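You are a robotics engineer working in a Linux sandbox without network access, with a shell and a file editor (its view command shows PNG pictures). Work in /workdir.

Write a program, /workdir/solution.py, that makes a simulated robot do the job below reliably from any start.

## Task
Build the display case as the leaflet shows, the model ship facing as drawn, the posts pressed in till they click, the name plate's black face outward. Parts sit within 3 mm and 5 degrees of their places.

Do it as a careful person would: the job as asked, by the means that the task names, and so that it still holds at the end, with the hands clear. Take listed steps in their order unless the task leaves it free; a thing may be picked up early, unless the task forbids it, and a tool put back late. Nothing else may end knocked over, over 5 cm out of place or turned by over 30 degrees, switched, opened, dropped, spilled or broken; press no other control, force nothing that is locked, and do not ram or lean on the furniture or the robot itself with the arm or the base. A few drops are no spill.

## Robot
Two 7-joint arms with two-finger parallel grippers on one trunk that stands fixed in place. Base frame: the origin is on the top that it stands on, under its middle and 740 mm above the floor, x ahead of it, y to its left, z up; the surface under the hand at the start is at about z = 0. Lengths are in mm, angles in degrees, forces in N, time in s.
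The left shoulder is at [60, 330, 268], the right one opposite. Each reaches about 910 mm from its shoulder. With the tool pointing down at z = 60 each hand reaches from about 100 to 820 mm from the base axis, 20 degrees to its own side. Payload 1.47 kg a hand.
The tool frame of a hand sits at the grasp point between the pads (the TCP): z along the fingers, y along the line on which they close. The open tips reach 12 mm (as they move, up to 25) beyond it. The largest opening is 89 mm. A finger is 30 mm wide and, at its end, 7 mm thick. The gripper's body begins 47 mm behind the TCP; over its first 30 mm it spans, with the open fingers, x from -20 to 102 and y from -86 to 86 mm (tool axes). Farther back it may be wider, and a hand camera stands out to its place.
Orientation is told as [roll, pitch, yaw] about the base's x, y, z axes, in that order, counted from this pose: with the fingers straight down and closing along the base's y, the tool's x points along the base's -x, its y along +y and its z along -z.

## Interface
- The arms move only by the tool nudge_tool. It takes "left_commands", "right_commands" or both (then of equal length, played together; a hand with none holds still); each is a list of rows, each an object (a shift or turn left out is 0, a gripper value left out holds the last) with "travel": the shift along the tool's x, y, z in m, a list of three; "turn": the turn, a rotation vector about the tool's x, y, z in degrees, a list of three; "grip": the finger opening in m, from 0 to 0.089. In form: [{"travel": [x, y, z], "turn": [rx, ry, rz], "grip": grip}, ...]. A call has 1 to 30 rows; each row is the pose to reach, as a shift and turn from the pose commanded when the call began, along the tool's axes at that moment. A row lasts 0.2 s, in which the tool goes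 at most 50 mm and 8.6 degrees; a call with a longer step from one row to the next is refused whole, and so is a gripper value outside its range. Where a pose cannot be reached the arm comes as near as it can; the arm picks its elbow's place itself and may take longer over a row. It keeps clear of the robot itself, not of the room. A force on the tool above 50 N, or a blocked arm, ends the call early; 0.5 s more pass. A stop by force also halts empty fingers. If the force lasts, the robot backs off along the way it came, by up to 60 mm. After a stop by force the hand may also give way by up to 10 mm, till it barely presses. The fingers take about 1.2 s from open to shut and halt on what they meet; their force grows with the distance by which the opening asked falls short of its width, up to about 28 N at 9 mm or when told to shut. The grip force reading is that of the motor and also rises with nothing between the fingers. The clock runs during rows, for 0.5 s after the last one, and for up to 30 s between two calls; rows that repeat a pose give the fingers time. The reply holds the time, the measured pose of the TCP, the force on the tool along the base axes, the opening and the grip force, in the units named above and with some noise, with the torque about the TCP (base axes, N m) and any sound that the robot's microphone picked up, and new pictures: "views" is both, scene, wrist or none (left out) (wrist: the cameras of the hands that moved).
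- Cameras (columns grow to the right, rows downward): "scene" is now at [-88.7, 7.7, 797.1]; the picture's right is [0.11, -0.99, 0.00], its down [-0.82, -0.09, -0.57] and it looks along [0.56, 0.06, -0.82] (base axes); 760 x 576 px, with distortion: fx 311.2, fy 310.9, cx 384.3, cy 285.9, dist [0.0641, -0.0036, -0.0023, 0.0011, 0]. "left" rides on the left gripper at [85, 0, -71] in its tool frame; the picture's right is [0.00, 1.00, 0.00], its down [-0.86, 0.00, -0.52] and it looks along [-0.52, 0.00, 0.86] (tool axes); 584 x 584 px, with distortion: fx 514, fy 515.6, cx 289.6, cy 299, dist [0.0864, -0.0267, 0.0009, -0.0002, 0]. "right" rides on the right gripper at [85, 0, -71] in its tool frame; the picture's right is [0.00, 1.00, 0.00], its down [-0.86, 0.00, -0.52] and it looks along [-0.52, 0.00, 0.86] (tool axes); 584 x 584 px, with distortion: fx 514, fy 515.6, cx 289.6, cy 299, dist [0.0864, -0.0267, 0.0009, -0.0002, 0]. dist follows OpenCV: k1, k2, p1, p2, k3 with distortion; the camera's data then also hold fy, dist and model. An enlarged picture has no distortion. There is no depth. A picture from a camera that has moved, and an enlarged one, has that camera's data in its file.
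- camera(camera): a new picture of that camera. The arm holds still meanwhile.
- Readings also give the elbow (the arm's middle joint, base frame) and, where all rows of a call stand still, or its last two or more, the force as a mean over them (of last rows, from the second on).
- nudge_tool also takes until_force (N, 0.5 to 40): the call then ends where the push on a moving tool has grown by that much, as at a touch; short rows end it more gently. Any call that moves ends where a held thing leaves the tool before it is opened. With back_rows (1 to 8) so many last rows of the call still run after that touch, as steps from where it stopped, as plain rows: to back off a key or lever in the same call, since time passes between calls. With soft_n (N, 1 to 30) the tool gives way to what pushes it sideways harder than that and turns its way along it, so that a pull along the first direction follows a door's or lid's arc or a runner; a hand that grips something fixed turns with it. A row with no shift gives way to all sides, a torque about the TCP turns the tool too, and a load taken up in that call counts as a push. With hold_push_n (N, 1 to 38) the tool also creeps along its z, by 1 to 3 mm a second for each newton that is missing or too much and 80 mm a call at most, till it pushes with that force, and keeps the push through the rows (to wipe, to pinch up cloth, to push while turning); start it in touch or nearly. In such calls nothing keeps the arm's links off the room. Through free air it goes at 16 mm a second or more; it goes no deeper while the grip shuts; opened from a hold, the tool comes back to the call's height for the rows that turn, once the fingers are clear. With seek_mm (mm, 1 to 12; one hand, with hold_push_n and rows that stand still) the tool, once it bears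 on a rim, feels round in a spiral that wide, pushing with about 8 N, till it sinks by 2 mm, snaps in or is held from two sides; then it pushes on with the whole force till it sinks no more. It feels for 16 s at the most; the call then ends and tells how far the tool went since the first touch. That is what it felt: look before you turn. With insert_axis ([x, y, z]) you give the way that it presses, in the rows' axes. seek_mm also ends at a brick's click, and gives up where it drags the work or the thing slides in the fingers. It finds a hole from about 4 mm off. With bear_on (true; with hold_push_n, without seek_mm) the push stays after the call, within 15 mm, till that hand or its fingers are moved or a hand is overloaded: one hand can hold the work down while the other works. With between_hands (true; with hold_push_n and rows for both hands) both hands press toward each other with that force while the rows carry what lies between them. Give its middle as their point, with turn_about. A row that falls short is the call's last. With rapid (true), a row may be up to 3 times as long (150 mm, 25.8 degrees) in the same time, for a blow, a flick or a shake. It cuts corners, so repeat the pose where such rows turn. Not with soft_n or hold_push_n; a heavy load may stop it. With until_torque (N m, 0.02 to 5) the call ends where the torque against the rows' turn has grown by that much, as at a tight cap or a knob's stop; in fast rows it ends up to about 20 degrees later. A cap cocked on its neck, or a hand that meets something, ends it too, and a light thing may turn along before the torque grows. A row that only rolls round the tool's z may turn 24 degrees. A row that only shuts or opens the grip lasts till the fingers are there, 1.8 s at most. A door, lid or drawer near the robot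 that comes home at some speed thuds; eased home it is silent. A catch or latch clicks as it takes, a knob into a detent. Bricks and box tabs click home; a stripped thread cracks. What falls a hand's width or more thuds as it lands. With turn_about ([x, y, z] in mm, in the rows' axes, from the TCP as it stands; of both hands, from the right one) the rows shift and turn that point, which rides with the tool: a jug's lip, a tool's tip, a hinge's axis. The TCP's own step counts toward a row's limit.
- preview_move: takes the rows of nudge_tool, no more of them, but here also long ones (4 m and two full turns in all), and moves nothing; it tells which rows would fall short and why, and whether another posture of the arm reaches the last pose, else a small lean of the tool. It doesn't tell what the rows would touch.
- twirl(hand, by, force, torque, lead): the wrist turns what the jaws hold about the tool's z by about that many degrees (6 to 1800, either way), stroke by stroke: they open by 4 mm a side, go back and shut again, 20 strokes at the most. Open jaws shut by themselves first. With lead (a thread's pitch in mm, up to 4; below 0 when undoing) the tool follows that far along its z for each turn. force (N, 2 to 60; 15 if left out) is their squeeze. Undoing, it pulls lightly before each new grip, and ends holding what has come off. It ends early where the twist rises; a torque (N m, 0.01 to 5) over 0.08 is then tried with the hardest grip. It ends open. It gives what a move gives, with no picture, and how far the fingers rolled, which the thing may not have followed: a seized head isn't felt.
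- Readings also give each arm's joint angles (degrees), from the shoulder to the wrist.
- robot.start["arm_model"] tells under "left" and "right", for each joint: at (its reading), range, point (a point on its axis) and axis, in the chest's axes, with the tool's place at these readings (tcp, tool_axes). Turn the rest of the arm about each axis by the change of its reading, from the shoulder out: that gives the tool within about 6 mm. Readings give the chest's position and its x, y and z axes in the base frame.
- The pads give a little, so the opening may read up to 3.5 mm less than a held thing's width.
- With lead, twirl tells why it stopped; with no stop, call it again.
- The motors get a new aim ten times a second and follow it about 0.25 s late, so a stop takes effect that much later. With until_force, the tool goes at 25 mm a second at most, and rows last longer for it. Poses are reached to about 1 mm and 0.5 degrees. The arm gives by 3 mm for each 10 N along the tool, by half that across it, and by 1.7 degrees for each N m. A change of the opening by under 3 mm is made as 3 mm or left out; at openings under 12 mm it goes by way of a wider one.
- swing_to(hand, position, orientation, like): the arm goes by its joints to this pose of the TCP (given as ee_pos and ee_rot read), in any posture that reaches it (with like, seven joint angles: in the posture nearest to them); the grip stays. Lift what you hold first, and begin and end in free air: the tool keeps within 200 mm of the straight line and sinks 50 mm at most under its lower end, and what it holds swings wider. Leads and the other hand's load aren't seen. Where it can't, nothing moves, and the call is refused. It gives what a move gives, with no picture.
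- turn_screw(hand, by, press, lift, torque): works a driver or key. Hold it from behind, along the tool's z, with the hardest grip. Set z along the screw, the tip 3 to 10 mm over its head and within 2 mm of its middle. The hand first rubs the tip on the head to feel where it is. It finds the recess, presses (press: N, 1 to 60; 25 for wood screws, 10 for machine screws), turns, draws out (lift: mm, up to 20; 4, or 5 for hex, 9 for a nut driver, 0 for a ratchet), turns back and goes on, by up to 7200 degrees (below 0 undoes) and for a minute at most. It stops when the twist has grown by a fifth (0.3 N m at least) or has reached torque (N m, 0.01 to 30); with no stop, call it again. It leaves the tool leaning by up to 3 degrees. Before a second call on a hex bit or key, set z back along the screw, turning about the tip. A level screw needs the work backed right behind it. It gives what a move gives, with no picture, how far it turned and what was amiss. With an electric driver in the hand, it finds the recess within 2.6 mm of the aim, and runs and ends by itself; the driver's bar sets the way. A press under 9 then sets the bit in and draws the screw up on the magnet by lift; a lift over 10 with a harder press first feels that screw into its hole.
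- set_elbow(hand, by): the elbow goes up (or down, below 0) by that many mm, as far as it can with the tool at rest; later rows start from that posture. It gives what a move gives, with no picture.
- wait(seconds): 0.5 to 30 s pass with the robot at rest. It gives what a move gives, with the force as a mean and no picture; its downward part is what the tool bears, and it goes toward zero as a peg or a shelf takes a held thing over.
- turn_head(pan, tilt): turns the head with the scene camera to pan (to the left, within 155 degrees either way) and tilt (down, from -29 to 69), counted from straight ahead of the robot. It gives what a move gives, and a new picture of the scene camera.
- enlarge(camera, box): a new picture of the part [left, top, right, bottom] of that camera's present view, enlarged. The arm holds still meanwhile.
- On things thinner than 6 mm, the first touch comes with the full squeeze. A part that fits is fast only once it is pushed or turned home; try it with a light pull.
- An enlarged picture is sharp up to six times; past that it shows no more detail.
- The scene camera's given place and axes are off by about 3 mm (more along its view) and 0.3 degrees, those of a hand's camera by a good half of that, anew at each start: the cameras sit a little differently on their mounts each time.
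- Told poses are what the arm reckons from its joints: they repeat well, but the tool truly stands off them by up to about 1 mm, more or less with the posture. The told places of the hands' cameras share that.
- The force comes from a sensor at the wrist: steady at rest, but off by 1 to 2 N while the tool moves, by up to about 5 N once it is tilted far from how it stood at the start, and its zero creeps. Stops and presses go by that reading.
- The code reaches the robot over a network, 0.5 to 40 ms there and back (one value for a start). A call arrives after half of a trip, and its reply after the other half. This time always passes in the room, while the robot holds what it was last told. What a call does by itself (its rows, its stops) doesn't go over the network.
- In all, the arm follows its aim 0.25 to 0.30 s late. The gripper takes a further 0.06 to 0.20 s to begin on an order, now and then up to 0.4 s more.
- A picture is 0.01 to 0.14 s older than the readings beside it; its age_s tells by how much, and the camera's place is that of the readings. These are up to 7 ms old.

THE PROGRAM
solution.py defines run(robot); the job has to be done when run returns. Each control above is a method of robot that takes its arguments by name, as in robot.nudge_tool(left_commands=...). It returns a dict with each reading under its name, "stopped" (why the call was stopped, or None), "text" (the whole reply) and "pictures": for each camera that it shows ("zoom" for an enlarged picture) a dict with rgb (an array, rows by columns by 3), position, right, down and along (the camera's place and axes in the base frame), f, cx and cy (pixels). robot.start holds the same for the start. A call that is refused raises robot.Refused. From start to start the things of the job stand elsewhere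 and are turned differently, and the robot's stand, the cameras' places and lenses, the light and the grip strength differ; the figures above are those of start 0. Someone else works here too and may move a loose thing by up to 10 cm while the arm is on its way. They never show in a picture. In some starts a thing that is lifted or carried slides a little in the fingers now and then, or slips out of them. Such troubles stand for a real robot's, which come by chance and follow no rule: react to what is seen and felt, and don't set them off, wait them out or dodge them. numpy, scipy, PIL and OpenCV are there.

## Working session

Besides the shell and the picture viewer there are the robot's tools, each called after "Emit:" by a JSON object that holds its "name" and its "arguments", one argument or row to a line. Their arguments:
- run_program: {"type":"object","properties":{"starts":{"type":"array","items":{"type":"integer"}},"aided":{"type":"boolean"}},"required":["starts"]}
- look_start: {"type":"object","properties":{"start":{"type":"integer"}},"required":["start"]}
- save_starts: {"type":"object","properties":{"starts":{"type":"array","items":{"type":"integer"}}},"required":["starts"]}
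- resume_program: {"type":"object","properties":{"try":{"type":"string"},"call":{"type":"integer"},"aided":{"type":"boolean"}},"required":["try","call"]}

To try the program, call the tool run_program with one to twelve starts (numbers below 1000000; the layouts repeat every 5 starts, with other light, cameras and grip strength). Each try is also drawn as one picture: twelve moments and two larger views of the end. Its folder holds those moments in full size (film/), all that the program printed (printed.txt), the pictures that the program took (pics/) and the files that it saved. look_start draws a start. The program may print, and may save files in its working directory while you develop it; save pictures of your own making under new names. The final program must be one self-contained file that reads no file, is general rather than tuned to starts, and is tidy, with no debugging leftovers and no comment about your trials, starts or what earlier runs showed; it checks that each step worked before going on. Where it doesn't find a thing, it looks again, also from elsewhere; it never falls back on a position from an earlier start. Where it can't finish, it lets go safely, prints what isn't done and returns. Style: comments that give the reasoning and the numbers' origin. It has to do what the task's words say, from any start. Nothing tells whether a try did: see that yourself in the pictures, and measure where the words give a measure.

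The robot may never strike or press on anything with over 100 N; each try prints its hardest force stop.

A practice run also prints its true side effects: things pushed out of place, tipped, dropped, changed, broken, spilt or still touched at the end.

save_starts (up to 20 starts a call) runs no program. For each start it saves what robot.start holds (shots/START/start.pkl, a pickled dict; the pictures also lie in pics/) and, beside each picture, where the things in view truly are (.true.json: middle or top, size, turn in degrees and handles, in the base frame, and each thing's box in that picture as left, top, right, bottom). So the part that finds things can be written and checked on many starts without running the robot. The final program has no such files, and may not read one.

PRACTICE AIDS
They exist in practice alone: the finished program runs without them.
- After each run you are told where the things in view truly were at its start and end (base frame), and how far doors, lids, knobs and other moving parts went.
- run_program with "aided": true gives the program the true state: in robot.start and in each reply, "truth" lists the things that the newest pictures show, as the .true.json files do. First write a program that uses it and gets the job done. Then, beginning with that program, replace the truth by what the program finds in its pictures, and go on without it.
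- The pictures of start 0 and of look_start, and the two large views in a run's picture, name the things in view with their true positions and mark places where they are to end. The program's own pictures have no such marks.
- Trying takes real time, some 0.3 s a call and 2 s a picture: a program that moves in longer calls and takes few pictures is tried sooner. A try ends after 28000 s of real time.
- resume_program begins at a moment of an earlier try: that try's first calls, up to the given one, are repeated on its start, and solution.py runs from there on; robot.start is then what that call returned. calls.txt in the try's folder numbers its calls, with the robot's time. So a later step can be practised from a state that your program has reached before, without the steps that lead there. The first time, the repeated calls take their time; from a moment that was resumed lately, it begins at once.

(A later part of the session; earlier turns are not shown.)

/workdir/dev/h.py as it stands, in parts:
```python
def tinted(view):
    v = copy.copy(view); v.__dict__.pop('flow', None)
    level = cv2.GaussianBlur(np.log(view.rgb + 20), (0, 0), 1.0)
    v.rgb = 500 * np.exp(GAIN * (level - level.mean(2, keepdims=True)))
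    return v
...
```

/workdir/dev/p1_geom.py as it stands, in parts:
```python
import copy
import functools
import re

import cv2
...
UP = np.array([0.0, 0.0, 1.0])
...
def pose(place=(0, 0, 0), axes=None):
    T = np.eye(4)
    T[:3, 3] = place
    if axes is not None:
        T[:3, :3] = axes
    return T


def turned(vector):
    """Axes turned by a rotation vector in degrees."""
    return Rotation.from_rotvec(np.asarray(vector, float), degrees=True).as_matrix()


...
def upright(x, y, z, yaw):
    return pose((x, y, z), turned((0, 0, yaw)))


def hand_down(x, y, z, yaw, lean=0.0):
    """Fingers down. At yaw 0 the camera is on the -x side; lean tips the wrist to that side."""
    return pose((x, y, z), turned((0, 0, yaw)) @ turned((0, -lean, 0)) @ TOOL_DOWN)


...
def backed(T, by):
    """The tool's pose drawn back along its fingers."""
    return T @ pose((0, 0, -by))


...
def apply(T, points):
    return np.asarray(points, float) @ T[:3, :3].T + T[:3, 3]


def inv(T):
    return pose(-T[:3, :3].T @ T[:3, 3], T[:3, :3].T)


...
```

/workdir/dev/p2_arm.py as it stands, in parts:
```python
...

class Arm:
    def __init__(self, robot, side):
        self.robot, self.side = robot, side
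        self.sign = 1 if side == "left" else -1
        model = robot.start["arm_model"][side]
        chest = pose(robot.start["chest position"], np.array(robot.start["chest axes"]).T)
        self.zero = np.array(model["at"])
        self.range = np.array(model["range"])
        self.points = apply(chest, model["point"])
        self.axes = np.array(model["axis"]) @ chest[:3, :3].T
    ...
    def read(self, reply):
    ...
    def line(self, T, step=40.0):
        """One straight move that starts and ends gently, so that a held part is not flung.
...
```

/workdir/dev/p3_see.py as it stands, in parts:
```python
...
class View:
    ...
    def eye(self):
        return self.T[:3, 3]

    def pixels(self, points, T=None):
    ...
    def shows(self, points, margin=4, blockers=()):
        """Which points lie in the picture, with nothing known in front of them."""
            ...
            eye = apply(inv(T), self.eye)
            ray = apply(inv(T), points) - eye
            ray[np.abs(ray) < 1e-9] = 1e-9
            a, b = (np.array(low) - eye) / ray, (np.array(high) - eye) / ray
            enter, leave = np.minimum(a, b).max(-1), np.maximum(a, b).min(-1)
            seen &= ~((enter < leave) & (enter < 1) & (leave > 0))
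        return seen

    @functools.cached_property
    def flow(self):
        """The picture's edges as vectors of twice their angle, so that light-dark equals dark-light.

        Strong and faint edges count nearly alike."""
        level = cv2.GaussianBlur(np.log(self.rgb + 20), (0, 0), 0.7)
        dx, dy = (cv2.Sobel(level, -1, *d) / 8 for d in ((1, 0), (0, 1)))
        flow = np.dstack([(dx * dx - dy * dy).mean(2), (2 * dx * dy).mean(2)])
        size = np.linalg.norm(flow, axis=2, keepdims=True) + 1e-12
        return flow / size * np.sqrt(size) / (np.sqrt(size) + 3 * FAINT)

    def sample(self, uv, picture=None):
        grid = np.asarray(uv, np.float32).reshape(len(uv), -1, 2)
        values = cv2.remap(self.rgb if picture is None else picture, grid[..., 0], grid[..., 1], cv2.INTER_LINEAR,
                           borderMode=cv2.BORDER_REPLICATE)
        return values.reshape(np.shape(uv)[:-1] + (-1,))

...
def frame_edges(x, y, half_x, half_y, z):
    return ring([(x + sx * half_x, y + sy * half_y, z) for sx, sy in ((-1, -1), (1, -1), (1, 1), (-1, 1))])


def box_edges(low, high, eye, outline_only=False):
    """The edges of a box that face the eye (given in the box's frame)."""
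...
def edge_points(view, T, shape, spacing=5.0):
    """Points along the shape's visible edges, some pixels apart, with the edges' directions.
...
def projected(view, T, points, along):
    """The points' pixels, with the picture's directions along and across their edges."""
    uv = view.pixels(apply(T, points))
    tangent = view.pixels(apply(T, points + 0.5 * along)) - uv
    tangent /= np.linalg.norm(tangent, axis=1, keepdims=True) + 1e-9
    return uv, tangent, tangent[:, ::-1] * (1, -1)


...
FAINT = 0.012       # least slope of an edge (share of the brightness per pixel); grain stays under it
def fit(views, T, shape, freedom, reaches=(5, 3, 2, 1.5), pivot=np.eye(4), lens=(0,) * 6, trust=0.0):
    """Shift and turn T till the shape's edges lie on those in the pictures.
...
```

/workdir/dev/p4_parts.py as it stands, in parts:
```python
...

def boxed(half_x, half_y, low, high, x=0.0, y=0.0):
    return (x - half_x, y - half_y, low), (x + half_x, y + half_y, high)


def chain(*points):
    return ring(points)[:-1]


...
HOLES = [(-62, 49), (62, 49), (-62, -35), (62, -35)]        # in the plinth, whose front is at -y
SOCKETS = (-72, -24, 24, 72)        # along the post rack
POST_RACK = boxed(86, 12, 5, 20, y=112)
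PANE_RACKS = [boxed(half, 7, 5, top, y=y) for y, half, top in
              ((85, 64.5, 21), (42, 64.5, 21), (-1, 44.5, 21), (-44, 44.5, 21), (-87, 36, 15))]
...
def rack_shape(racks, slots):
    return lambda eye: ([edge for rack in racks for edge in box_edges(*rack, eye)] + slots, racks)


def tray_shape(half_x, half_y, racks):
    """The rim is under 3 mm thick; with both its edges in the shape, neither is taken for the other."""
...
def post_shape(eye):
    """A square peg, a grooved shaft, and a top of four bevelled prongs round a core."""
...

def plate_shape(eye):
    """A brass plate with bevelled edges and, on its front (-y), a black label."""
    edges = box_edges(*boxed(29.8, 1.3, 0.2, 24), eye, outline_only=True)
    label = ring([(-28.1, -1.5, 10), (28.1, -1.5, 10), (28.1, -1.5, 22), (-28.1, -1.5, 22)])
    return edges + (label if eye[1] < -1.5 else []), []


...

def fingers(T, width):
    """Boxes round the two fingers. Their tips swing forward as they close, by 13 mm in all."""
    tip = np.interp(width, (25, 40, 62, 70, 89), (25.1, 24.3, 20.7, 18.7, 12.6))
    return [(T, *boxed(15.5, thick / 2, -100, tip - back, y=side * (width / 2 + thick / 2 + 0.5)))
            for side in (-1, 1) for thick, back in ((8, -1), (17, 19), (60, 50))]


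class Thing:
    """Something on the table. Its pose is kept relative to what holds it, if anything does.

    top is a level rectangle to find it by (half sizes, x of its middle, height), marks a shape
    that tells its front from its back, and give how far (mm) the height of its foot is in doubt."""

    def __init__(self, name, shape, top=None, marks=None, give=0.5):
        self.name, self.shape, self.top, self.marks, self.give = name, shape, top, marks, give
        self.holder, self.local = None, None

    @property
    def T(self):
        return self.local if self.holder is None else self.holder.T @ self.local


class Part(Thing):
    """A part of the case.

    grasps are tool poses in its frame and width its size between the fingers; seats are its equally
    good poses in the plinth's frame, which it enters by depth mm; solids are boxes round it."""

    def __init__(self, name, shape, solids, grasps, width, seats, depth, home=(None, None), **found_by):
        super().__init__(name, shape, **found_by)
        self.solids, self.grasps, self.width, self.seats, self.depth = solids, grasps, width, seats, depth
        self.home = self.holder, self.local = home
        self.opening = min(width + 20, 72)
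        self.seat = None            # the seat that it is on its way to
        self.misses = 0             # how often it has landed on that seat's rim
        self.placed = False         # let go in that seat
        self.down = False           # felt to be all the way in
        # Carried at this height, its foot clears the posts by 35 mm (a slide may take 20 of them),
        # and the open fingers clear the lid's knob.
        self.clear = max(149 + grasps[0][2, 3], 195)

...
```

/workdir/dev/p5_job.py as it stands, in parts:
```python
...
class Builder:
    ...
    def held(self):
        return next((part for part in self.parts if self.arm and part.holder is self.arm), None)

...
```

```bash
cd /workdir; cp -r dev /tmp/dev_before_rescue; python3 - <<'E'
import re
def sub(f,a,b,n=1):
    s=open(f).read(); assert s.count(a)>=1,(f,a); open(f,'w').write(s.replace(a,b,n))

# ---- geometry
open('dev/p1_geom.py','a').write('''# ---------------------------------------------------------------- boxes: (low, high) corners, in space with a pose before them

def boxed(half_x, half_y, low, high, x=0.0, y=0.0):
    return (x - half_x, y - half_y, low), (x + half_x, y + half_y, high)


def set_at(T, boxes, margin=0.0):
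    return [(T, np.subtract(low, margin), np.add(high, margin)) for low, high in boxes]


def free_way(movers, standing, way):
    """How far the movers, coming from 150 mm back, get along the unit vector way before they meet a box.

    Two boxes overlap while they do so along all their axes and the cross products of these."""
    def spans(boxes):
        axes = np.array([T[:3, :3].T for T, _, _ in boxes])
        low, high = np.array([box[1:] for box in boxes], float).transpose(1, 0, 2)
        middles = np.einsum("ni,nij->nj", (low + high) / 2, axes) + [T[:3, 3] for T, _, _ in boxes]
        return middles, axes, axes * (high - low)[..., None] / 2

    (a, axes_a, half_a), (b, axes_b, half_b) = spans(movers), spans(standing)
    axes_a, axes_b = np.broadcast_arrays(axes_a[:, None], axes_b[None])
    crossed = np.cross(axes_a[:, :, :, None], axes_b[:, :, None]).reshape(len(a), len(b), 9, 3)
    tests = np.concatenate([axes_a, axes_b, crossed], 2).swapaxes(2, 3)
    reach = np.abs(half_a[:, None] @ tests).sum(2) + np.abs(half_b[None] @ tests).sum(2) + 1e-5
    apart, speed = ((b[None] - a[:, None])[:, :, None] @ tests)[:, :, 0], way @ tests
    speed[np.abs(speed) < 1e-9] = 1e-9
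    enter, leave = np.sort([(apart - reach) / speed, (apart + reach) / speed], 0)
    enter, leave = enter.max(-1), leave.min(-1)
    return enter[(enter < leave) & (leave > -150)].min(initial=np.inf)


''')
sub('dev/p1_geom.py','import functools\n','import functools\nimport itertools\n')

# ---- arm
sub('dev/p2_arm.py','''class Arm:
''','''def fingertip(width):
    """How far the tips reach beyond the TCP at this opening: they swing forward as they close."""
    return np.interp(width, (25, 40, 62, 70, 89), (25.1, 24.3, 20.7, 18.7, 12.6))


def hand_boxes(width, opening):
    """Boxes round all that a hand takes up while it closes from opening to width, as the cameras show it."""
    tip, stroke = fingertip(width), (opening - width) / 2
    fingers = [boxed(half_x, (thick + stroke) / 2, -75, tip - back, y=side * (width + thick + stroke) / 2)
               for side in (-1, 1) for half_x, thick, back in ((15, 7, 0), (10, 13, 5), (12, 28, 33), (12, 42, 52))]
    links = boxed(10, width / 2, -47, tip - 33)
    body = [boxed(20, 58, -80, -47), boxed(32, 58, -130, -80), boxed(10, 20, -112, -80, x=-38), boxed(45, 45, -280, -130)]
    camera = [boxed(17, 21, -100, -62, x=86), boxed(25, 5, -115, -85, x=52)]
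    return [*fingers, links, *body, *camera]


class Arm:
''')

# ---- pictures
sub('dev/p3_see.py','''    @functools.cached_property
    def flow(self):
        """The picture's edges as vectors of twice their angle, so that light-dark equals dark-light.

        Strong and faint edges count nearly alike."""
        level = cv2.GaussianBlur(np.log(self.rgb + 20), (0, 0), 0.7)
        dx, dy = (cv2.Sobel(level, -1, *d) / 8 for d in ((1, 0), (0, 1)))
        flow = np.dstack([(dx * dx - dy * dy).mean(2), (2 * dx * dy).mean(2)])
        size''','''    def slopes(self, blur):
        """The picture's edges as vectors of twice their angle, so that light-dark equals dark-light."""
        level = cv2.GaussianBlur(np.log(self.rgb + 20), (0, 0), blur)
        dx, dy = (cv2.Sobel(level, -1, *d) / 8 for d in ((1, 0), (0, 1)))
        return np.dstack([(dx * dx - dy * dy).mean(2), (2 * dx * dy).mean(2)])

    @functools.cached_property
    def flow(self):
        """The slopes, with strong and faint edges counting nearly alike."""
        flow = self.slopes(0.7)
        size''')
sub('dev/p3_see.py','''    def sample(self, uv, picture=None):''','''    def tinted(self):
        """The view without its brightness and with its tints six times as strong.

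        Shadows and the racks' edges fade from it, and a clear pane stands out."""
        view = copy.copy(self)
        view.__dict__.pop("flow", None)
        level = cv2.GaussianBlur(np.log(self.rgb + 20), (0, 0), 1.0)
        view.rgb = 500 * np.exp(6 * (level - level.mean(2, keepdims=True)))
        return view

    def sample(self, uv, picture=None):''')
open('dev/p3_see.py','a').write('''def strange_edges(view, slopes, known):
    """The slopes as unit vectors, at 0.4 of that where they run along an edge of a known (pose, shape)."""
    flow = cv2.GaussianBlur(slopes, (0, 0), 1.0)
    flow /= np.linalg.norm(flow, axis=2, keepdims=True) + 2 * FAINT ** 2
    expected = np.zeros_like(flow)
    for T, shape in known:
        for a, b in shape(apply(inv(T), view.eye))[0]:
            uv = view.pixels(apply(T, np.linspace(a, b, 6)))
            angle = 2 * np.arctan2(*(uv[-1] - uv[0])[::-1])
            cv2.polylines(expected, [np.int32(uv.round())], False, (-np.cos(angle), -np.sin(angle)), 5)
    return flow * (1 - 0.6 * np.maximum((flow * expected).sum(2, keepdims=True), 0))


def edge_field(views, flows, points):
    """For each point in space a matrix M: d M d tells how well the pictures show an edge of direction d there."""
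    def outer(a, b):
        return np.float32(a[..., :, None] * b[..., None, :]).reshape(*a.shape[:-1], 9)

    field, seen = 0, 1.0
    for view, flow in zip(views, flows):
        ray = points - view.eye
        down = np.cross(ray, view.T[:3, 0])
        right = np.cross(down, ray)
        down, right = (way / np.linalg.norm(way, axis=-1, keepdims=True) for way in (down, right))
        shown = view.shows(points)[..., None]
        flow = view.sample(view.pixels(points), cv2.GaussianBlur(flow, (0, 0), 1.3)) * shown
        field = field + flow[..., :1] * (outer(down, down) - outer(right, right)) - 2 * flow[..., 1:] * outer(right, down)
        seen = seen + shown
    return np.float32(field / seen)


def hunt(views, flows, shape, middle, attitudes, around, radius=105.0, count=25):
    """Likely poses of a shape that lies in one of the attitudes, with its middle within radius of around.

    Space is cut into cells of 3 mm. For each attitude the field is summed along the shape's edges,
    at all places at once that have its lowest point up to 27 mm over the table."""
    cell, levels, pad = 3.0, 10, 30
    n = int(radius / cell)
    steps = np.arange(-n - pad, n + pad + 1) * cell
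    z, x, y = np.meshgrid(np.arange(levels + 2 * pad) * cell, steps + around[0], steps + around[1], indexing="ij")
    grid = np.stack([x, y, z], -1)
    field = np.array([edge_field(views, flows, layer) for layer in grid]).transpose(3, 0, 1, 2).copy()
    best = np.zeros((levels + pad, 2 * n + 1, 2 * n + 1), np.float32)
    which = np.zeros(best.shape, int)
    for k, R in enumerate(attitudes):
        cells = {}      # by the direction of the edge that runs through them
        for view in views:
            for a, b in (np.array(shape(R.T @ (view.eye - around) + middle)[0]) - middle) @ R.T / cell:
                length = np.linalg.norm(b - a)
                shares = np.linspace(0, 1, 2 * int(np.clip(length / 2, 1, 10)) + 1)[1::2, None]
                way = tuple((np.outer(b - a, b - a).ravel() / length ** 2).round(2))
                cells.setdefault(way, set()).update(map(tuple, np.int32((a + (b - a) * shares).round()).tolist()))
        heights = [h for group in cells.values() for _, _, h in group]
        low, score = -min(heights), 0
        for way, group in cells.items():
            along = np.tensordot(np.float32(way), field[:, :levels + low + max(heights)], 1)
            total = sum(along[low + h:, pad + i:, pad + j:][:levels, :2 * n + 1, :2 * n + 1] for i, j, h in group)
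            # A geometric mean, so that edges of all directions must be there, not just a long line.
            score = score + np.log(np.maximum(total / len(group), 0) + 0.02) * len(group) ** 0.5
        score = np.exp(score / sum(len(group) ** 0.5 for group in cells.values()))
        which[low:low + levels][score > best[low:low + levels]] = k
        best[low:low + levels] = np.maximum(best[low:low + levels], score)
    best *= 1 - 0.3 * np.hypot(*np.meshgrid(steps[pad:-pad], steps[pad:-pad])) / radius     # in doubt, the nearer one
    found = []
    for _ in range(count):
        h, i, j = np.unravel_index(best.argmax(), best.shape)
        found.append(pose(grid[h, pad + i, pad + j], attitudes[which[h, i, j]]) @ pose(-middle))
        best[max(h - 2, 0):h + 3, max(i - 2, 0):i + 3, max(j - 2, 0):j + 3] = 0
    return found


def hone(views, T, shape, middle, spread):
    """A fit that is free in all six ways, from a pose that may be off by spread (mm and degrees).

    fit alone would take a neighbouring edge for the right one. So random poses are tried first,
    in rounds that narrow down, on pictures that get sharper."""
    random = np.random.default_rng(0)
    for scale in 0.7 ** np.arange(6):
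        tries = random.normal(size=(400, 6)) * spread * scale
        axes = T[:3, :3] @ turned(tries[:, 3:])
        score = np.zeros(len(tries))
        for view in views:
            points, along = edge_points(view, T, shape)
            if len(points):
                nx, ny = projected(view, T, points, along)[2].T
                uv = view.pixels((points - middle) @ axes.swapaxes(1, 2) + apply(T, middle) + tries[:, None, :3])
                flow = view.sample(uv, cv2.GaussianBlur(view.flow, (0, 0), 2.5 * scale))
                score += (flow[..., 0] * (nx * nx - ny * ny) + flow[..., 1] * 2 * nx * ny).sum(1)
        step = tries[np.argsort(-score)[:4]].mean(0)
        T = pose(apply(T, middle) + step[:3], T[:3, :3] @ turned(step[3:])) @ pose(-middle)
    return fit(views, T, shape, (2, 2, 2, 3, 3, 3), (3, 2, 1.5), inv(T) @ pose(apply(T, middle)))[:2]


def glassiness(views, T, shape, middle):
    """The share of the outline where tinted views are as much bluer within as a clear pane makes them.

    That is by about 0.3; a green tray on the table differs by 1.6."""
    steps = [0.0]
    for view in views:
        points, along = edge_points(view, T, shape)
        if len(points):
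            uv, _, normal = projected(view, T, points, along)
            inward = 2.5 * normal * np.sign(((view.pixels(apply(T, middle)) - uv) * normal).sum(1, keepdims=True))
            steps += list(np.log(view.sample(uv + inward) / view.sample(uv - inward)) @ (-1, 0, 1))
    return np.mean(np.abs(np.array(steps) - 0.45) < 0.35)


''')

# ---- kit
f='dev/p4_parts.py'
sub(f,'''def boxed(half_x, half_y, low, high, x=0.0, y=0.0):
    return (x - half_x, y - half_y, low), (x + half_x, y + half_y, high)


''','')
sub(f,'''def plate_shape(eye):''','''def fallen_post_shape(eye):
    """Seen from the side, the faces mirror what is round them; the grooves and the peg stand out."""
    edges, solids = post_shape(eye)
    edges += [(a, b) for a, b in box_edges(*boxed(5, 5, 0.6, 12), eye, outline_only=True) if a[2] != b[2]]
    for side in (-1, 1):
        for lip in (-1.8, 1.8):
            edges += chain((7 * side, lip, 12), (7 * side, lip, 101)) if eye[0] * side > 7 + abs(eye[1]) / 3 else []
            edges += chain((lip, 7 * side, 12), (lip, 7 * side, 101)) if eye[1] * side > 7 + abs(eye[0]) / 3 else []
    return edges, solids


def plate_shape(eye):''')
s=open(f).read(); a=s.index('def fingers(T, width):')
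s=s[:a]+'''def fingers(T, width):
    """Boxes round all that the two fingers hide from their hand's camera."""
    return [(T, *boxed(15.5, thick / 2, -100, fingertip(width) - back, y=side * (width / 2 + thick / 2 + 0.5)))
            for side in (-1, 1) for thick, back in ((8, -1), (17, 19), (60, 50))]


def walls(half_x, half_y, thick, high):
    return ([boxed(half_x, thick / 2, 0, high, y=side * (half_y - thick / 2)) for side in (-1, 1)]
            + [boxed(thick / 2, half_y, 0, high, x=side * (half_x - thick / 2)) for side in (-1, 1)])


@dataclasses.dataclass(eq=False)
class Thing:
    """Something on the table."""
    name: str
    shape: object
    solids: list                # boxes round what is not clear
    top: tuple = None           # a level rectangle to find it by: half sizes, x of its middle, height
    marks: object = None        # a shape that tells its front from its back
    give: float = 0.5           # how far the height of its foot is in doubt
    holder: object = None       # the arm, tray or plinth that holds it, if any does
    local: object = None        # its pose in the holder's frame, else in the base frame

    @property
    def T(self):
        return self.local if self.holder is None else self.holder.T @ self.local


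@dataclasses.dataclass(eq=False)
class Part(Thing):
    """A part of the case."""
    grasps: list = None         # the usual tool poses in its frame
    width: float = 0.0          # its size between the fingers in these
    seats: list = None          # its equally good poses in the plinth's frame
    depth: float = 0.0          # how deep it enters a seat
    # For taking it up where it has fallen:
    body: tuple = None          # a box round its main piece
    across: tuple = ()          # the axes along which the fingers can close on that anywhere
    spares: tuple = ()          # more grasps by which it can be seated
    tilts: list = None          # how it may lie: degrees about its x and y
    outline: object = None      # its shape then, if that differs

    def __post_init__(self):
        self.home = self.holder, self.local
        self.middle = np.mean(self.body, 0)
        self.outline = self.outline or self.shape
        self.opening = min(self.width + 20, 72)
        # Carried at this height, its foot clears the posts by 35 mm (a slide may take 20 of them),
        # and the open fingers clear the lid's knob.
        self.clear = max(149 + self.grasps[0][2, 3], 195)
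        self.rest = None            # the pose from which it was taken
        self.lost = False           # it is not where it was thought to be
        self.seat = None            # the seat that it is on its way to
        self.misses = 0             # how often it has landed on that seat's rim
        self.placed = False         # let go in that seat
        self.down = False           # felt to be all the way in

    def flipped(self, T, axis):
        """The pose T turned half round one of the part's axes, through its middle."""
        return T @ pose(self.middle, turned(180 * np.eye(3)[axis])) @ pose(-self.middle)


def make_kit():
    """The plinth, the two trays, and the parts in the leaflet's order."""
    def tray(name, half_x, half_y, racks, slots, marks=None):
        inside = rack_shape(racks, slots)
        solids = [boxed(half_x, half_y, 0, 5), *walls(half_x, half_y, 2.8, 9), *racks]
        return Thing(name, tray_shape(half_x, half_y, inside), solids, (half_x, half_y, 0, 9), marks or inside)

    plinth = Thing("plinth", plinth_shape, [boxed(80, 67, 0, 22)], (80, 67, 0, 22), plinth_marks, give=0)
    post_tray = tray("post tray", 110, 140, [POST_RACK],
                     [edge for x in SOCKETS for edge in frame_edges(x, 112, 5.2, 5.2, 20)], posts_in_rack)
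    pane_tray = tray("pane tray", 100, 125, PANE_RACKS,
                     [edge for low, high in PANE_RACKS for edge in frame_edges(0, low[1] + 7, high[0] - 5.8, 1.8, high[2])])

    # The closed fingers reach 25 mm past the TCP. Each grip is as deep as the part allows, so
    # that it can slide a little and still be held.
    def from_above(x, z, yaws, leans=(0,)):
        return [hand_down(x, 0, z, yaw, lean) for yaw in yaws for lean in leans]

    def post(x, hole):
        body = boxed(7, 7, 0, 104)
        return Part("post", post_shape, [body], holder=post_tray, local=pose((x, 112, 8)),
                    grasps=from_above(0, 92, (90, 270)), width=14,
                    seats=[upright(*hole, 10, yaw) for yaw in (0, 90, 180, 270)], depth=12,
                    body=body, across=(0, 1), spares=from_above(0, 92, (0, 180)),
                    tilts=[(tilt, 0) for tilt in range(0, 91, 10)], outline=fallen_post_shape)

    def pane(name, half, rack_y, x, y, yaw, clear=True):
        """The hand's camera sees a held pane only edge-on, so it has no shape and goes by its rack."""
        body = boxed(half, 1.5, 0, 90)
        return Part(name, None, [] if clear else [body], holder=pane_tray, local=pose((0, rack_y, 8)),
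                    grasps=from_above(0, 78, (0, 180)), width=3,
                    seats=[upright(x, y, 22, yaw + turn) for turn in (0, 180)], depth=92,
                    body=body, across=(0, 1) if half < 42 else (1,),
                    tilts=[(tilt, 0) for tilt in range(0, 91, 10)] + [(tilt, by) for tilt in (70, 80, 90) for by in (-10, 10)],
                    outline=lambda eye: (box_edges(*body, eye, outline_only=True), []))

    # Knocked over, the ship rests on its nose, 49 degrees down.
    ship = Part("ship", ship_shape, [boxed(40, 24, 24, 38), boxed(34, 8, 24, 60), boxed(16, 16, 0, 24)], (24, 8, -8, 48),
                grasps=from_above(3, 56, (0, 180)), width=16, seats=[upright(0, 7, 16, 0)], depth=6,
                body=boxed(34, 8, 24, 48), spares=from_above(3, 56, (0, 180), (-25, 25)), tilts=[(0, 0), (0, 49)])
    lid = Part("lid", lid_shape, [*walls(73, 53, 5, 9), boxed(11, 11, 9, 30)], (73, 53, 0, 7),
               grasps=from_above(0, 38, (90, 270, 0, 180)), width=22,
               seats=[upright(0, 7, 107, yaw) for yaw in (0, 180)], depth=7,
               body=boxed(73, 53, 0, 10), tilts=[(0, 0), (9, 0), (0, 9)])
    # The plate is taken by its ends, with the wrist leaning 15 degrees to the black face's side (-y):
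    # that keeps the gripper's body 10 mm off the lid and the fingertips 7 mm off the front pane.
    plate = Part("name plate", plate_shape, [boxed(30, 1.5, 0, 24)], holder=pane_tray, local=pose((0, -87, 8)),
                 grasps=[backed(hand_down(0, -4, 11.4, 90, 15), 21)], width=60, seats=[upright(0, -56, 14, 0)], depth=8,
                 body=boxed(30, 1.5, 0, 24), across=(0, 1, 2),
                 tilts=[(tilt, by) for tilt in (0, 30, 60, 90) for by in (-15, 0, 15)])
    parts = [ship, *map(post, SOCKETS, HOLES),
             pane("star backdrop", 58.5, 85, 0, 49, 0, clear=False),
             pane("narrow pane", 38.5, -1, 62, 7, 90), pane("narrow pane", 38.5, -44, -62, 7, 90),
             pane("wide pane", 58.5, 42, 0, -35, 0), lid, plate]
    return plinth, post_tray, pane_tray, parts


'''
open(f,'w').write(s)
sub('dev/p1_geom.py','import functools\n','import dataclasses\nimport functools\n')
E
dev/mk; python3 - <<'E'
exec(open('/workdir/dev/t.py').read())
k=make_kit(); print(len(k[3]))
A=set_at(pose((0,0,50)),[boxed(5,5,0,10)]); Bx=set_at(upright(3,0,0,30),[boxed(20,20,0,20)])
print(free_way(A,Bx,-UP), free_way(A,Bx,np.array([1.,0,0])))
t=time.time()
for i in range(100): free_way(set_at(hand_down(0,0,50,0),hand_boxes(3,23)),Bx*35,-UP)
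print(time.time()-t)
E
```

```text
11
29.99999 inf
0.31752872467041016
```

```bash
cd /workdir; wc -l dev/*.py; cat dev/mk; cat dev/p1_geom.py
```

```text
    56 dev/base.py
   122 dev/h.py
    33 dev/log.py
    13 dev/mont.py
   122 dev/p1_geom.py
   230 dev/p2_arm.py
   377 dev/p3_see.py
   226 dev/p4_parts.py
   414 dev/p5_job.py
   124 dev/t.py
    49 dev/tail.py
    38 dev/vis0.py
   112 dev/x1.py
    33 dev/x2.py
    26 dev/x3.py
  1975 total
#!/bin/bash
# dev/mk [final]
cd /workdir/dev
if [ "$1" = final ]; then cat p0_doc.py p1_geom.py p2_arm.py p3_see.py p4_parts.py p5_job.py > ../solution.py
else cat p1_geom.py p2_arm.py p3_see.py p4_parts.py p5_job.py log.py tail.py > ../solution.py; fi
cd ..; python3 -c "import solution"; python3 -m pyflakes solution.py 2>/dev/null; rm -rf __pycache__
import copy
import dataclasses
import functools
import itertools
import re

import cv2
import numpy as np
from scipy.spatial.transform import Rotation

UP = np.array([0.0, 0.0, 1.0])
TOOL_DOWN = np.diag([-1.0, 1.0, -1.0])      # the tool's axes at roll = pitch = yaw = 0


class Mishap(Exception):
    """A step went wrong; the message says how. It may be tried again."""


# ---------------------------------------------------------------- poses (4 x 4 matrices, mm)

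def pose(place=(0, 0, 0), axes=None):
    T = np.eye(4)
    T[:3, 3] = place
    if axes is not None:
        T[:3, :3] = axes
    return T


def turned(vector):
    """Axes turned by a rotation vector in degrees."""
    return Rotation.from_rotvec(np.asarray(vector, float), degrees=True).as_matrix()


def turn_of(axes):
    return Rotation.from_matrix(axes[:3, :3]).as_rotvec(degrees=True)


def upright(x, y, z, yaw):
    return pose((x, y, z), turned((0, 0, yaw)))


def hand_down(x, y, z, yaw, lean=0.0):
    """Fingers down. At yaw 0 the camera is on the -x side; lean tips the wrist to that side."""
    return pose((x, y, z), turned((0, 0, yaw)) @ turned((0, -lean, 0)) @ TOOL_DOWN)


def offset(six):
    return pose(six[:3], turned(six[3:6]))


def shifted(T, by):
    return pose(T[:3, 3] + by, T[:3, :3])


def at_height(T, z):
    return shifted(T, UP * (z - T[2, 3]))


def backed(T, by):
    """The tool's pose drawn back along its fingers."""
    return T @ pose((0, 0, -by))


def raised(T, z):
    """The tool's pose with the fingers straight down, lifted to height z if it is lower."""
    return hand_down(*T[:2, 3], max(T[2, 3], z), yaw_of(T) + 180)


def apply(T, points):
    return np.asarray(points, float) @ T[:3, :3].T + T[:3, 3]


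def inv(T):
    return pose(-T[:3, :3].T @ T[:3, 3], T[:3, :3].T)


def yaw_of(T):
    return np.degrees(np.arctan2(T[1, 0], T[0, 0]))


def wrap(angle, period=360.0):
    return (angle + period / 2) % period - period / 2


def gap(A, B):
    """Distance (mm) and angle (degrees) between two poses."""
    return (np.linalg.norm(A[:3, 3] - B[:3, 3]),
            np.linalg.norm(turn_of(A[:3, :3].T @ B[:3, :3])))


# ---------------------------------------------------------------- boxes: (low, high) corners, in space with a pose before them

def boxed(half_x, half_y, low, high, x=0.0, y=0.0):
    return (x - half_x, y - half_y, low), (x + half_x, y + half_y, high)


def set_at(T, boxes, margin=0.0):
    return [(T, np.subtract(low, margin), np.add(high, margin)) for low, high in boxes]


def free_way(movers, standing, way):
    """How far the movers, coming from 150 mm back, get along the unit vector way before they meet a box.

    Two boxes overlap while they do so along all their axes and the cross products of these."""
    def spans(boxes):
        axes = np.array([T[:3, :3].T for T, _, _ in boxes])
        low, high = np.array([box[1:] for box in boxes], float).transpose(1, 0, 2)
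        middles = np.einsum("ni,nij->nj", (low + high) / 2, axes) + [T[:3, 3] for T, _, _ in boxes]
        return middles, axes, axes * (high - low)[..., None] / 2

    (a, axes_a, half_a), (b, axes_b, half_b) = spans(movers), spans(standing)
    axes_a, axes_b = np.broadcast_arrays(axes_a[:, None], axes_b[None])
    crossed = np.cross(axes_a[:, :, :, None], axes_b[:, :, None]).reshape(len(a), len(b), 9, 3)
    tests = np.concatenate([axes_a, axes_b, crossed], 2).swapaxes(2, 3)
    reach = np.abs(half_a[:, None] @ tests).sum(2) + np.abs(half_b[None] @ tests).sum(2) + 1e-5
    apart, speed = ((b[None] - a[:, None])[:, :, None] @ tests)[:, :, 0], way @ tests
    speed[np.abs(speed) < 1e-9] = 1e-9
    enter, leave = np.sort([(apart - reach) / speed, (apart + reach) / speed], 0)
    enter, leave = enter.max(-1), leave.min(-1)
    return enter[(enter < leave) & (leave > -150)].min(initial=np.inf)
```

```bash
cd /workdir; cat dev/p2_arm.py
```

```text
# ---------------------------------------------------------------- one arm

TOUCHED = "on the row's line"        # the reply's words for a call that until_force has ended
MOUNT = pose((85, 0, -70.7), turned((0, -31.13, 0)) @ turned((0, 0, 90)))     # a hand's camera, nominally


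def fingertip(width):
    """How far the tips reach beyond the TCP at this opening: they swing forward as they close."""
    return np.interp(width, (25, 40, 62, 70, 89), (25.1, 24.3, 20.7, 18.7, 12.6))


def hand_boxes(width, opening):
    """Boxes round all that a hand takes up while it closes from opening to width, as the cameras show it."""
    tip, stroke = fingertip(width), (opening - width) / 2
    fingers = [boxed(half_x, (thick + stroke) / 2, -75, tip - back, y=side * (width + thick + stroke) / 2)
               for side in (-1, 1) for half_x, thick, back in ((15, 7, 0), (10, 13, 5), (12, 28, 33), (12, 42, 52))]
    links = boxed(10, width / 2, -47, tip - 33)
    body = [boxed(20, 58, -80, -47), boxed(32, 58, -130, -80), boxed(10, 20, -112, -80, x=-38), boxed(45, 45, -280, -130)]
    camera = [boxed(17, 21, -100, -62, x=86), boxed(25, 5, -115, -85, x=52)]
    return [*fingers, links, *body, *camera]


class Arm:
    def __init__(self, robot, side):
        self.robot, self.side = robot, side
        self.sign = 1 if side == "left" else -1
        model = robot.start["arm_model"][side]
        chest = pose(robot.start["chest position"], np.array(robot.start["chest axes"]).T)
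        self.zero = np.array(model["at"])
        self.range = np.array(model["range"])
        self.points = apply(chest, model["point"])
        self.axes = np.array(model["axis"]) @ chest[:3, :3].T
        tool = Rotation.from_matrix(np.array(model["tool_axes"]).T).as_matrix()
        self.tool0 = chest @ pose(model["tcp"], tool)
        self.shoulder = self.points[0]
        self.mount = MOUNT
        self.calibrated = False
        self.clicks = 0
        self.read(robot.start)
        self.forget_aim()

    def read(self, reply):
        s = self.side
        axes = Rotation.from_euler("xyz", reply[s + "_ee_rot"], degrees=True).as_matrix()
        self.T = pose(reply[s + "_ee_pos"], axes @ TOOL_DOWN)
        self.force = np.array(reply[s + "_contact_force"])
        self.torque = np.array(reply[s + "_torque"])
        self.width = reply[s + "_grip_width"]
        self.joints = np.array(reply[s + "_joint angles"])
        self.clicks += bool(re.search(r"heard:.*(snap|click)", reply.get("text", "")))

    @property
    def z(self):
        return self.T[2, 3]

    # -- kinematics

    def forward(self, joints):
        """The tool's pose and its Jacobian (mm and degrees per degree) at these joint angles."""
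        M, points, axes = np.eye(4), [], []
        for point, axis, by in zip(self.points, self.axes, joints - self.zero):
            points.append(apply(M, point))
            axes.append(M[:3, :3] @ axis)
            R = turned(axis * by)
            M = M @ pose(point - R @ point, R)
        T, axes = M @ self.tool0, np.array(axes)
        return T, np.hstack([np.radians(np.cross(axes, T[:3, 3] - points)), axes]).T

    def posture(self, T):
        """Joint angles for T with the elbow on top, or None out of reach.

        A high elbow keeps the links over everything on the table and away from the walls. The
        shoulder's housing juts out inward at 270 mm, the height of the leaflet's top corners;
        with joint 1 at 18 degrees or more it is turned away from them."""
        bearing = self.bearing(T)
        inward = -self.sign * bearing
        first = max(inward, min(18.0, inward + 30))
        roll = wrap(yaw_of(T) - bearing)
        q = np.array([first, 0, inward - first, 110, 0, 70, self.sign * roll])
        for _ in range(40):
            now, J = self.forward(q)
            miss = np.r_[T[:3, 3] - now[:3, 3], turn_of(T[:3, :3] @ now[:3, :3].T)]
            if np.abs(miss).max() < 0.2:
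                q[6] = wrap(q[6])
                return q
            J = J[:, 1:]
            step = np.linalg.solve(J.T @ J + 0.01 * np.eye(6), J.T @ miss)
            q[1:] += step * min(1.0, 25 / np.abs(step).max())
        return None

    def ease(self, T):
        """Degrees that the tightest joint has to spare at T; below 0 where T is out of reach."""
        q = self.posture(T)
        if q is None:
            return -1.0
        spare = np.minimum(q - self.range[:, 0], self.range[:, 1] - q)
        spare[3] = min(spare[3], q[3] - 28)     # the arm is stretched out at 23 degrees
        if q[0] > 30:                           # reaching across, a low upper arm nears the leaflet's corner
            spare[1] = min(spare[1], 58 - q[1])
        return spare.min()

    def bearing(self, T):
        """The direction from the shoulder to T, seen from above."""
        out = T[:3, 3] - self.shoulder
        return np.degrees(np.arctan2(out[1], out[0]))

    # -- motion

    def rows(self, poses, grip=None, **options):
        """Play these poses of the tool (base frame) as the rows of one call; tells why it stopped."""
        steps = [inv(self.aim) @ T for T in poses]
        rows = [{"travel": (S[:3, 3] / 1000).tolist(), "turn": turn_of(S).tolist()} for S in steps]
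        if grip is not None:
            for row in rows:
                row["grip"] = grip / 1000
        reply = self.robot.nudge_tool(**{self.side + "_commands": rows}, **options)
        self.read(reply)
        self.follow_aim(poses[-1], reply["stopped"], "hold_push_n" in options)
        return reply["stopped"]

    def forget_aim(self):
        self.aim, self.doubt = self.T, np.diag([1.0] * 3 + [0.2] * 3) ** 2

    def follow_aim(self, asked, stopped, pushed):
        """Keep track of the commanded pose, from which rows count but which no reading tells.

        The tool stands up to 0.5 mm and 0.25 degrees off it, and 0.25 degrees make 1.3 mm on a
        way of 300 mm. So a Kalman filter averages the readings after moves through free air."""
        way = asked[:3, 3] - self.aim[:3, 3]
        length = np.linalg.norm(way)
        far, angle = gap(self.T, asked)
        touched = stopped and TOUCHED in stopped and length > 0
        if not touched and not pushed and (stopped or far > 8 or angle > 3):
            return self.forget_aim()
        lever = np.eye(6)
        lever[:3, 3:] = np.radians(np.cross(np.eye(3), way)).T
        self.doubt = lever @ self.doubt @ lever.T + np.diag([0.03] * 3 + [0.004] * 3) ** 2
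        self.aim = asked
        miss = np.r_[self.T[:3, 3] - asked[:3, 3], turn_of(self.T[:3, :3] @ asked[:3, :3].T)]
        if pushed:
            self.aim = shifted(asked, miss[:3])
            self.doubt[:3, :3] += np.eye(3) * 3.0 ** 2
        elif touched:
            self.aim = shifted(asked, way * (way @ miss[:3]) / length ** 2)
            self.doubt[:3, :3] += np.outer(way, way) / length ** 2
        elif length > 3 and np.linalg.norm(self.force) < 2.0:
            gain = self.doubt @ np.linalg.inv(self.doubt + np.diag([0.35] * 3 + [0.35] * 3) ** 2)
            fix = gain @ miss
            self.aim = pose(asked[:3, 3] + fix[:3], turned(fix[3:]) @ asked[:3, :3])
            self.doubt = self.doubt - gain @ self.doubt

    def along_line(self, T, shares):
        D = inv(self.aim) @ T
        return [self.aim @ pose(D[:3, 3] * s, turned(turn_of(D) * s)) for s in shares]

    def rows_needed(self, T, step):
        far, angle = gap(self.aim, T)
        return int(np.ceil(max(far / step, angle / 8, 1e-6)))       # a row may turn 8.6 degrees

    def line(self, T, step=40.0):
        """One straight move that starts and ends gently, so that a held part is not flung.

        A push leaves the commanded pose up to 10 mm deeper than the tool, so the move after it
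        ends short and takes a second go."""
        for _ in range(2):
            n = self.rows_needed(T, step)
            speeds = np.r_[0.35, 0.7, np.ones(n - 1), 0.6, 0.25] if n > 1 else np.ones(1)
            stopped = self.rows(self.along_line(T, np.cumsum(speeds) / speeds.sum()))
            if stopped:
                raise Mishap(stopped)
            if gap(self.T, T)[0] < 4:
                return
        raise Mishap(f"the {self.side} hand fell short of {np.round(T[:3, 3])}")

    def touch(self, T, force, step=5.0):
        """Go slowly toward T till the tool meets that force (N); tells whether it did."""
        n = min(self.rows_needed(T, step), 30)
        stopped = self.rows(self.along_line(T, np.arange(1, n + 1) / n), until_force=force)
        if stopped and TOUCHED not in stopped:
            raise Mishap(stopped)
        return bool(stopped)

    def press(self, force):
        self.rows([self.aim] * 4, hold_push_n=force)

    def grip(self, width):
        self.rows([self.aim], width)

    def go(self, T, step=40.0):
        """A straight move of any length; the wrist turns the way that joint 7 has room for."""
        start, q = self.aim, self.posture(T)
        if q is None:
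            raise Mishap(f"the {self.side} hand cannot reach {np.round(T[:3, 3])}")
        if max(gap(start, T)) < 0.1:
            return
        about = self.sign * (q[6] - self.joints[6]) + wrap(self.bearing(T) - self.bearing(start))
        spin = about + wrap(yaw_of(T) - yaw_of(start) - about)
        lean = turn_of(start[:3, :3].T @ turned((0, 0, -spin)) @ T[:3, :3])
        way = T[:3, 3] - start[:3, 3]
        legs = int(np.ceil(max(np.linalg.norm(way) / step / 22, abs(spin) / 150, 1e-6)))    # 30 rows a call
        for s in np.arange(1, legs + 1) / legs:
            axes = turned((0, 0, spin * s)) @ start[:3, :3] @ turned(lean * s)
            self.line(pose(start[:3, 3] + way * s, axes), step)

    def swing(self, T):
        """Take the empty hand to T by the joints, which also sets a drifted elbow right again."""
        q = self.posture(T)
        if q is None:
            return self.go(T)
        angles = Rotation.from_matrix(T[:3, :3] @ TOOL_DOWN).as_euler("xyz", degrees=True)
        try:
            self.read(self.robot.swing_to(hand=self.side, position=T[:3, 3].tolist(),
                                          orientation=angles.tolist(), like=q.tolist()))
        except self.robot.Refused:
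            return self.go(T)
        self.forget_aim()

    def look(self):
        """A picture of the hand's camera, once the arm has settled.

        The camera's told place lies up to 1 mm beside where the TCP's reading puts it. Moves go by
        the latter, so the place is taken from it; the camera's axes are the finer ones."""
        self.read(self.robot.wait(seconds=0.8))
        view = View(self.robot.camera(camera=self.side)["pictures"][self.side])
        self.T = pose(self.T[:3, 3], view.T[:3, :3] @ MOUNT[:3, :3].T)
        view.T, view.doubt = self.T @ self.mount, 0.0 if self.calibrated else 3.0
        view.blockers = fingers(self.T, self.width)
        return view
```

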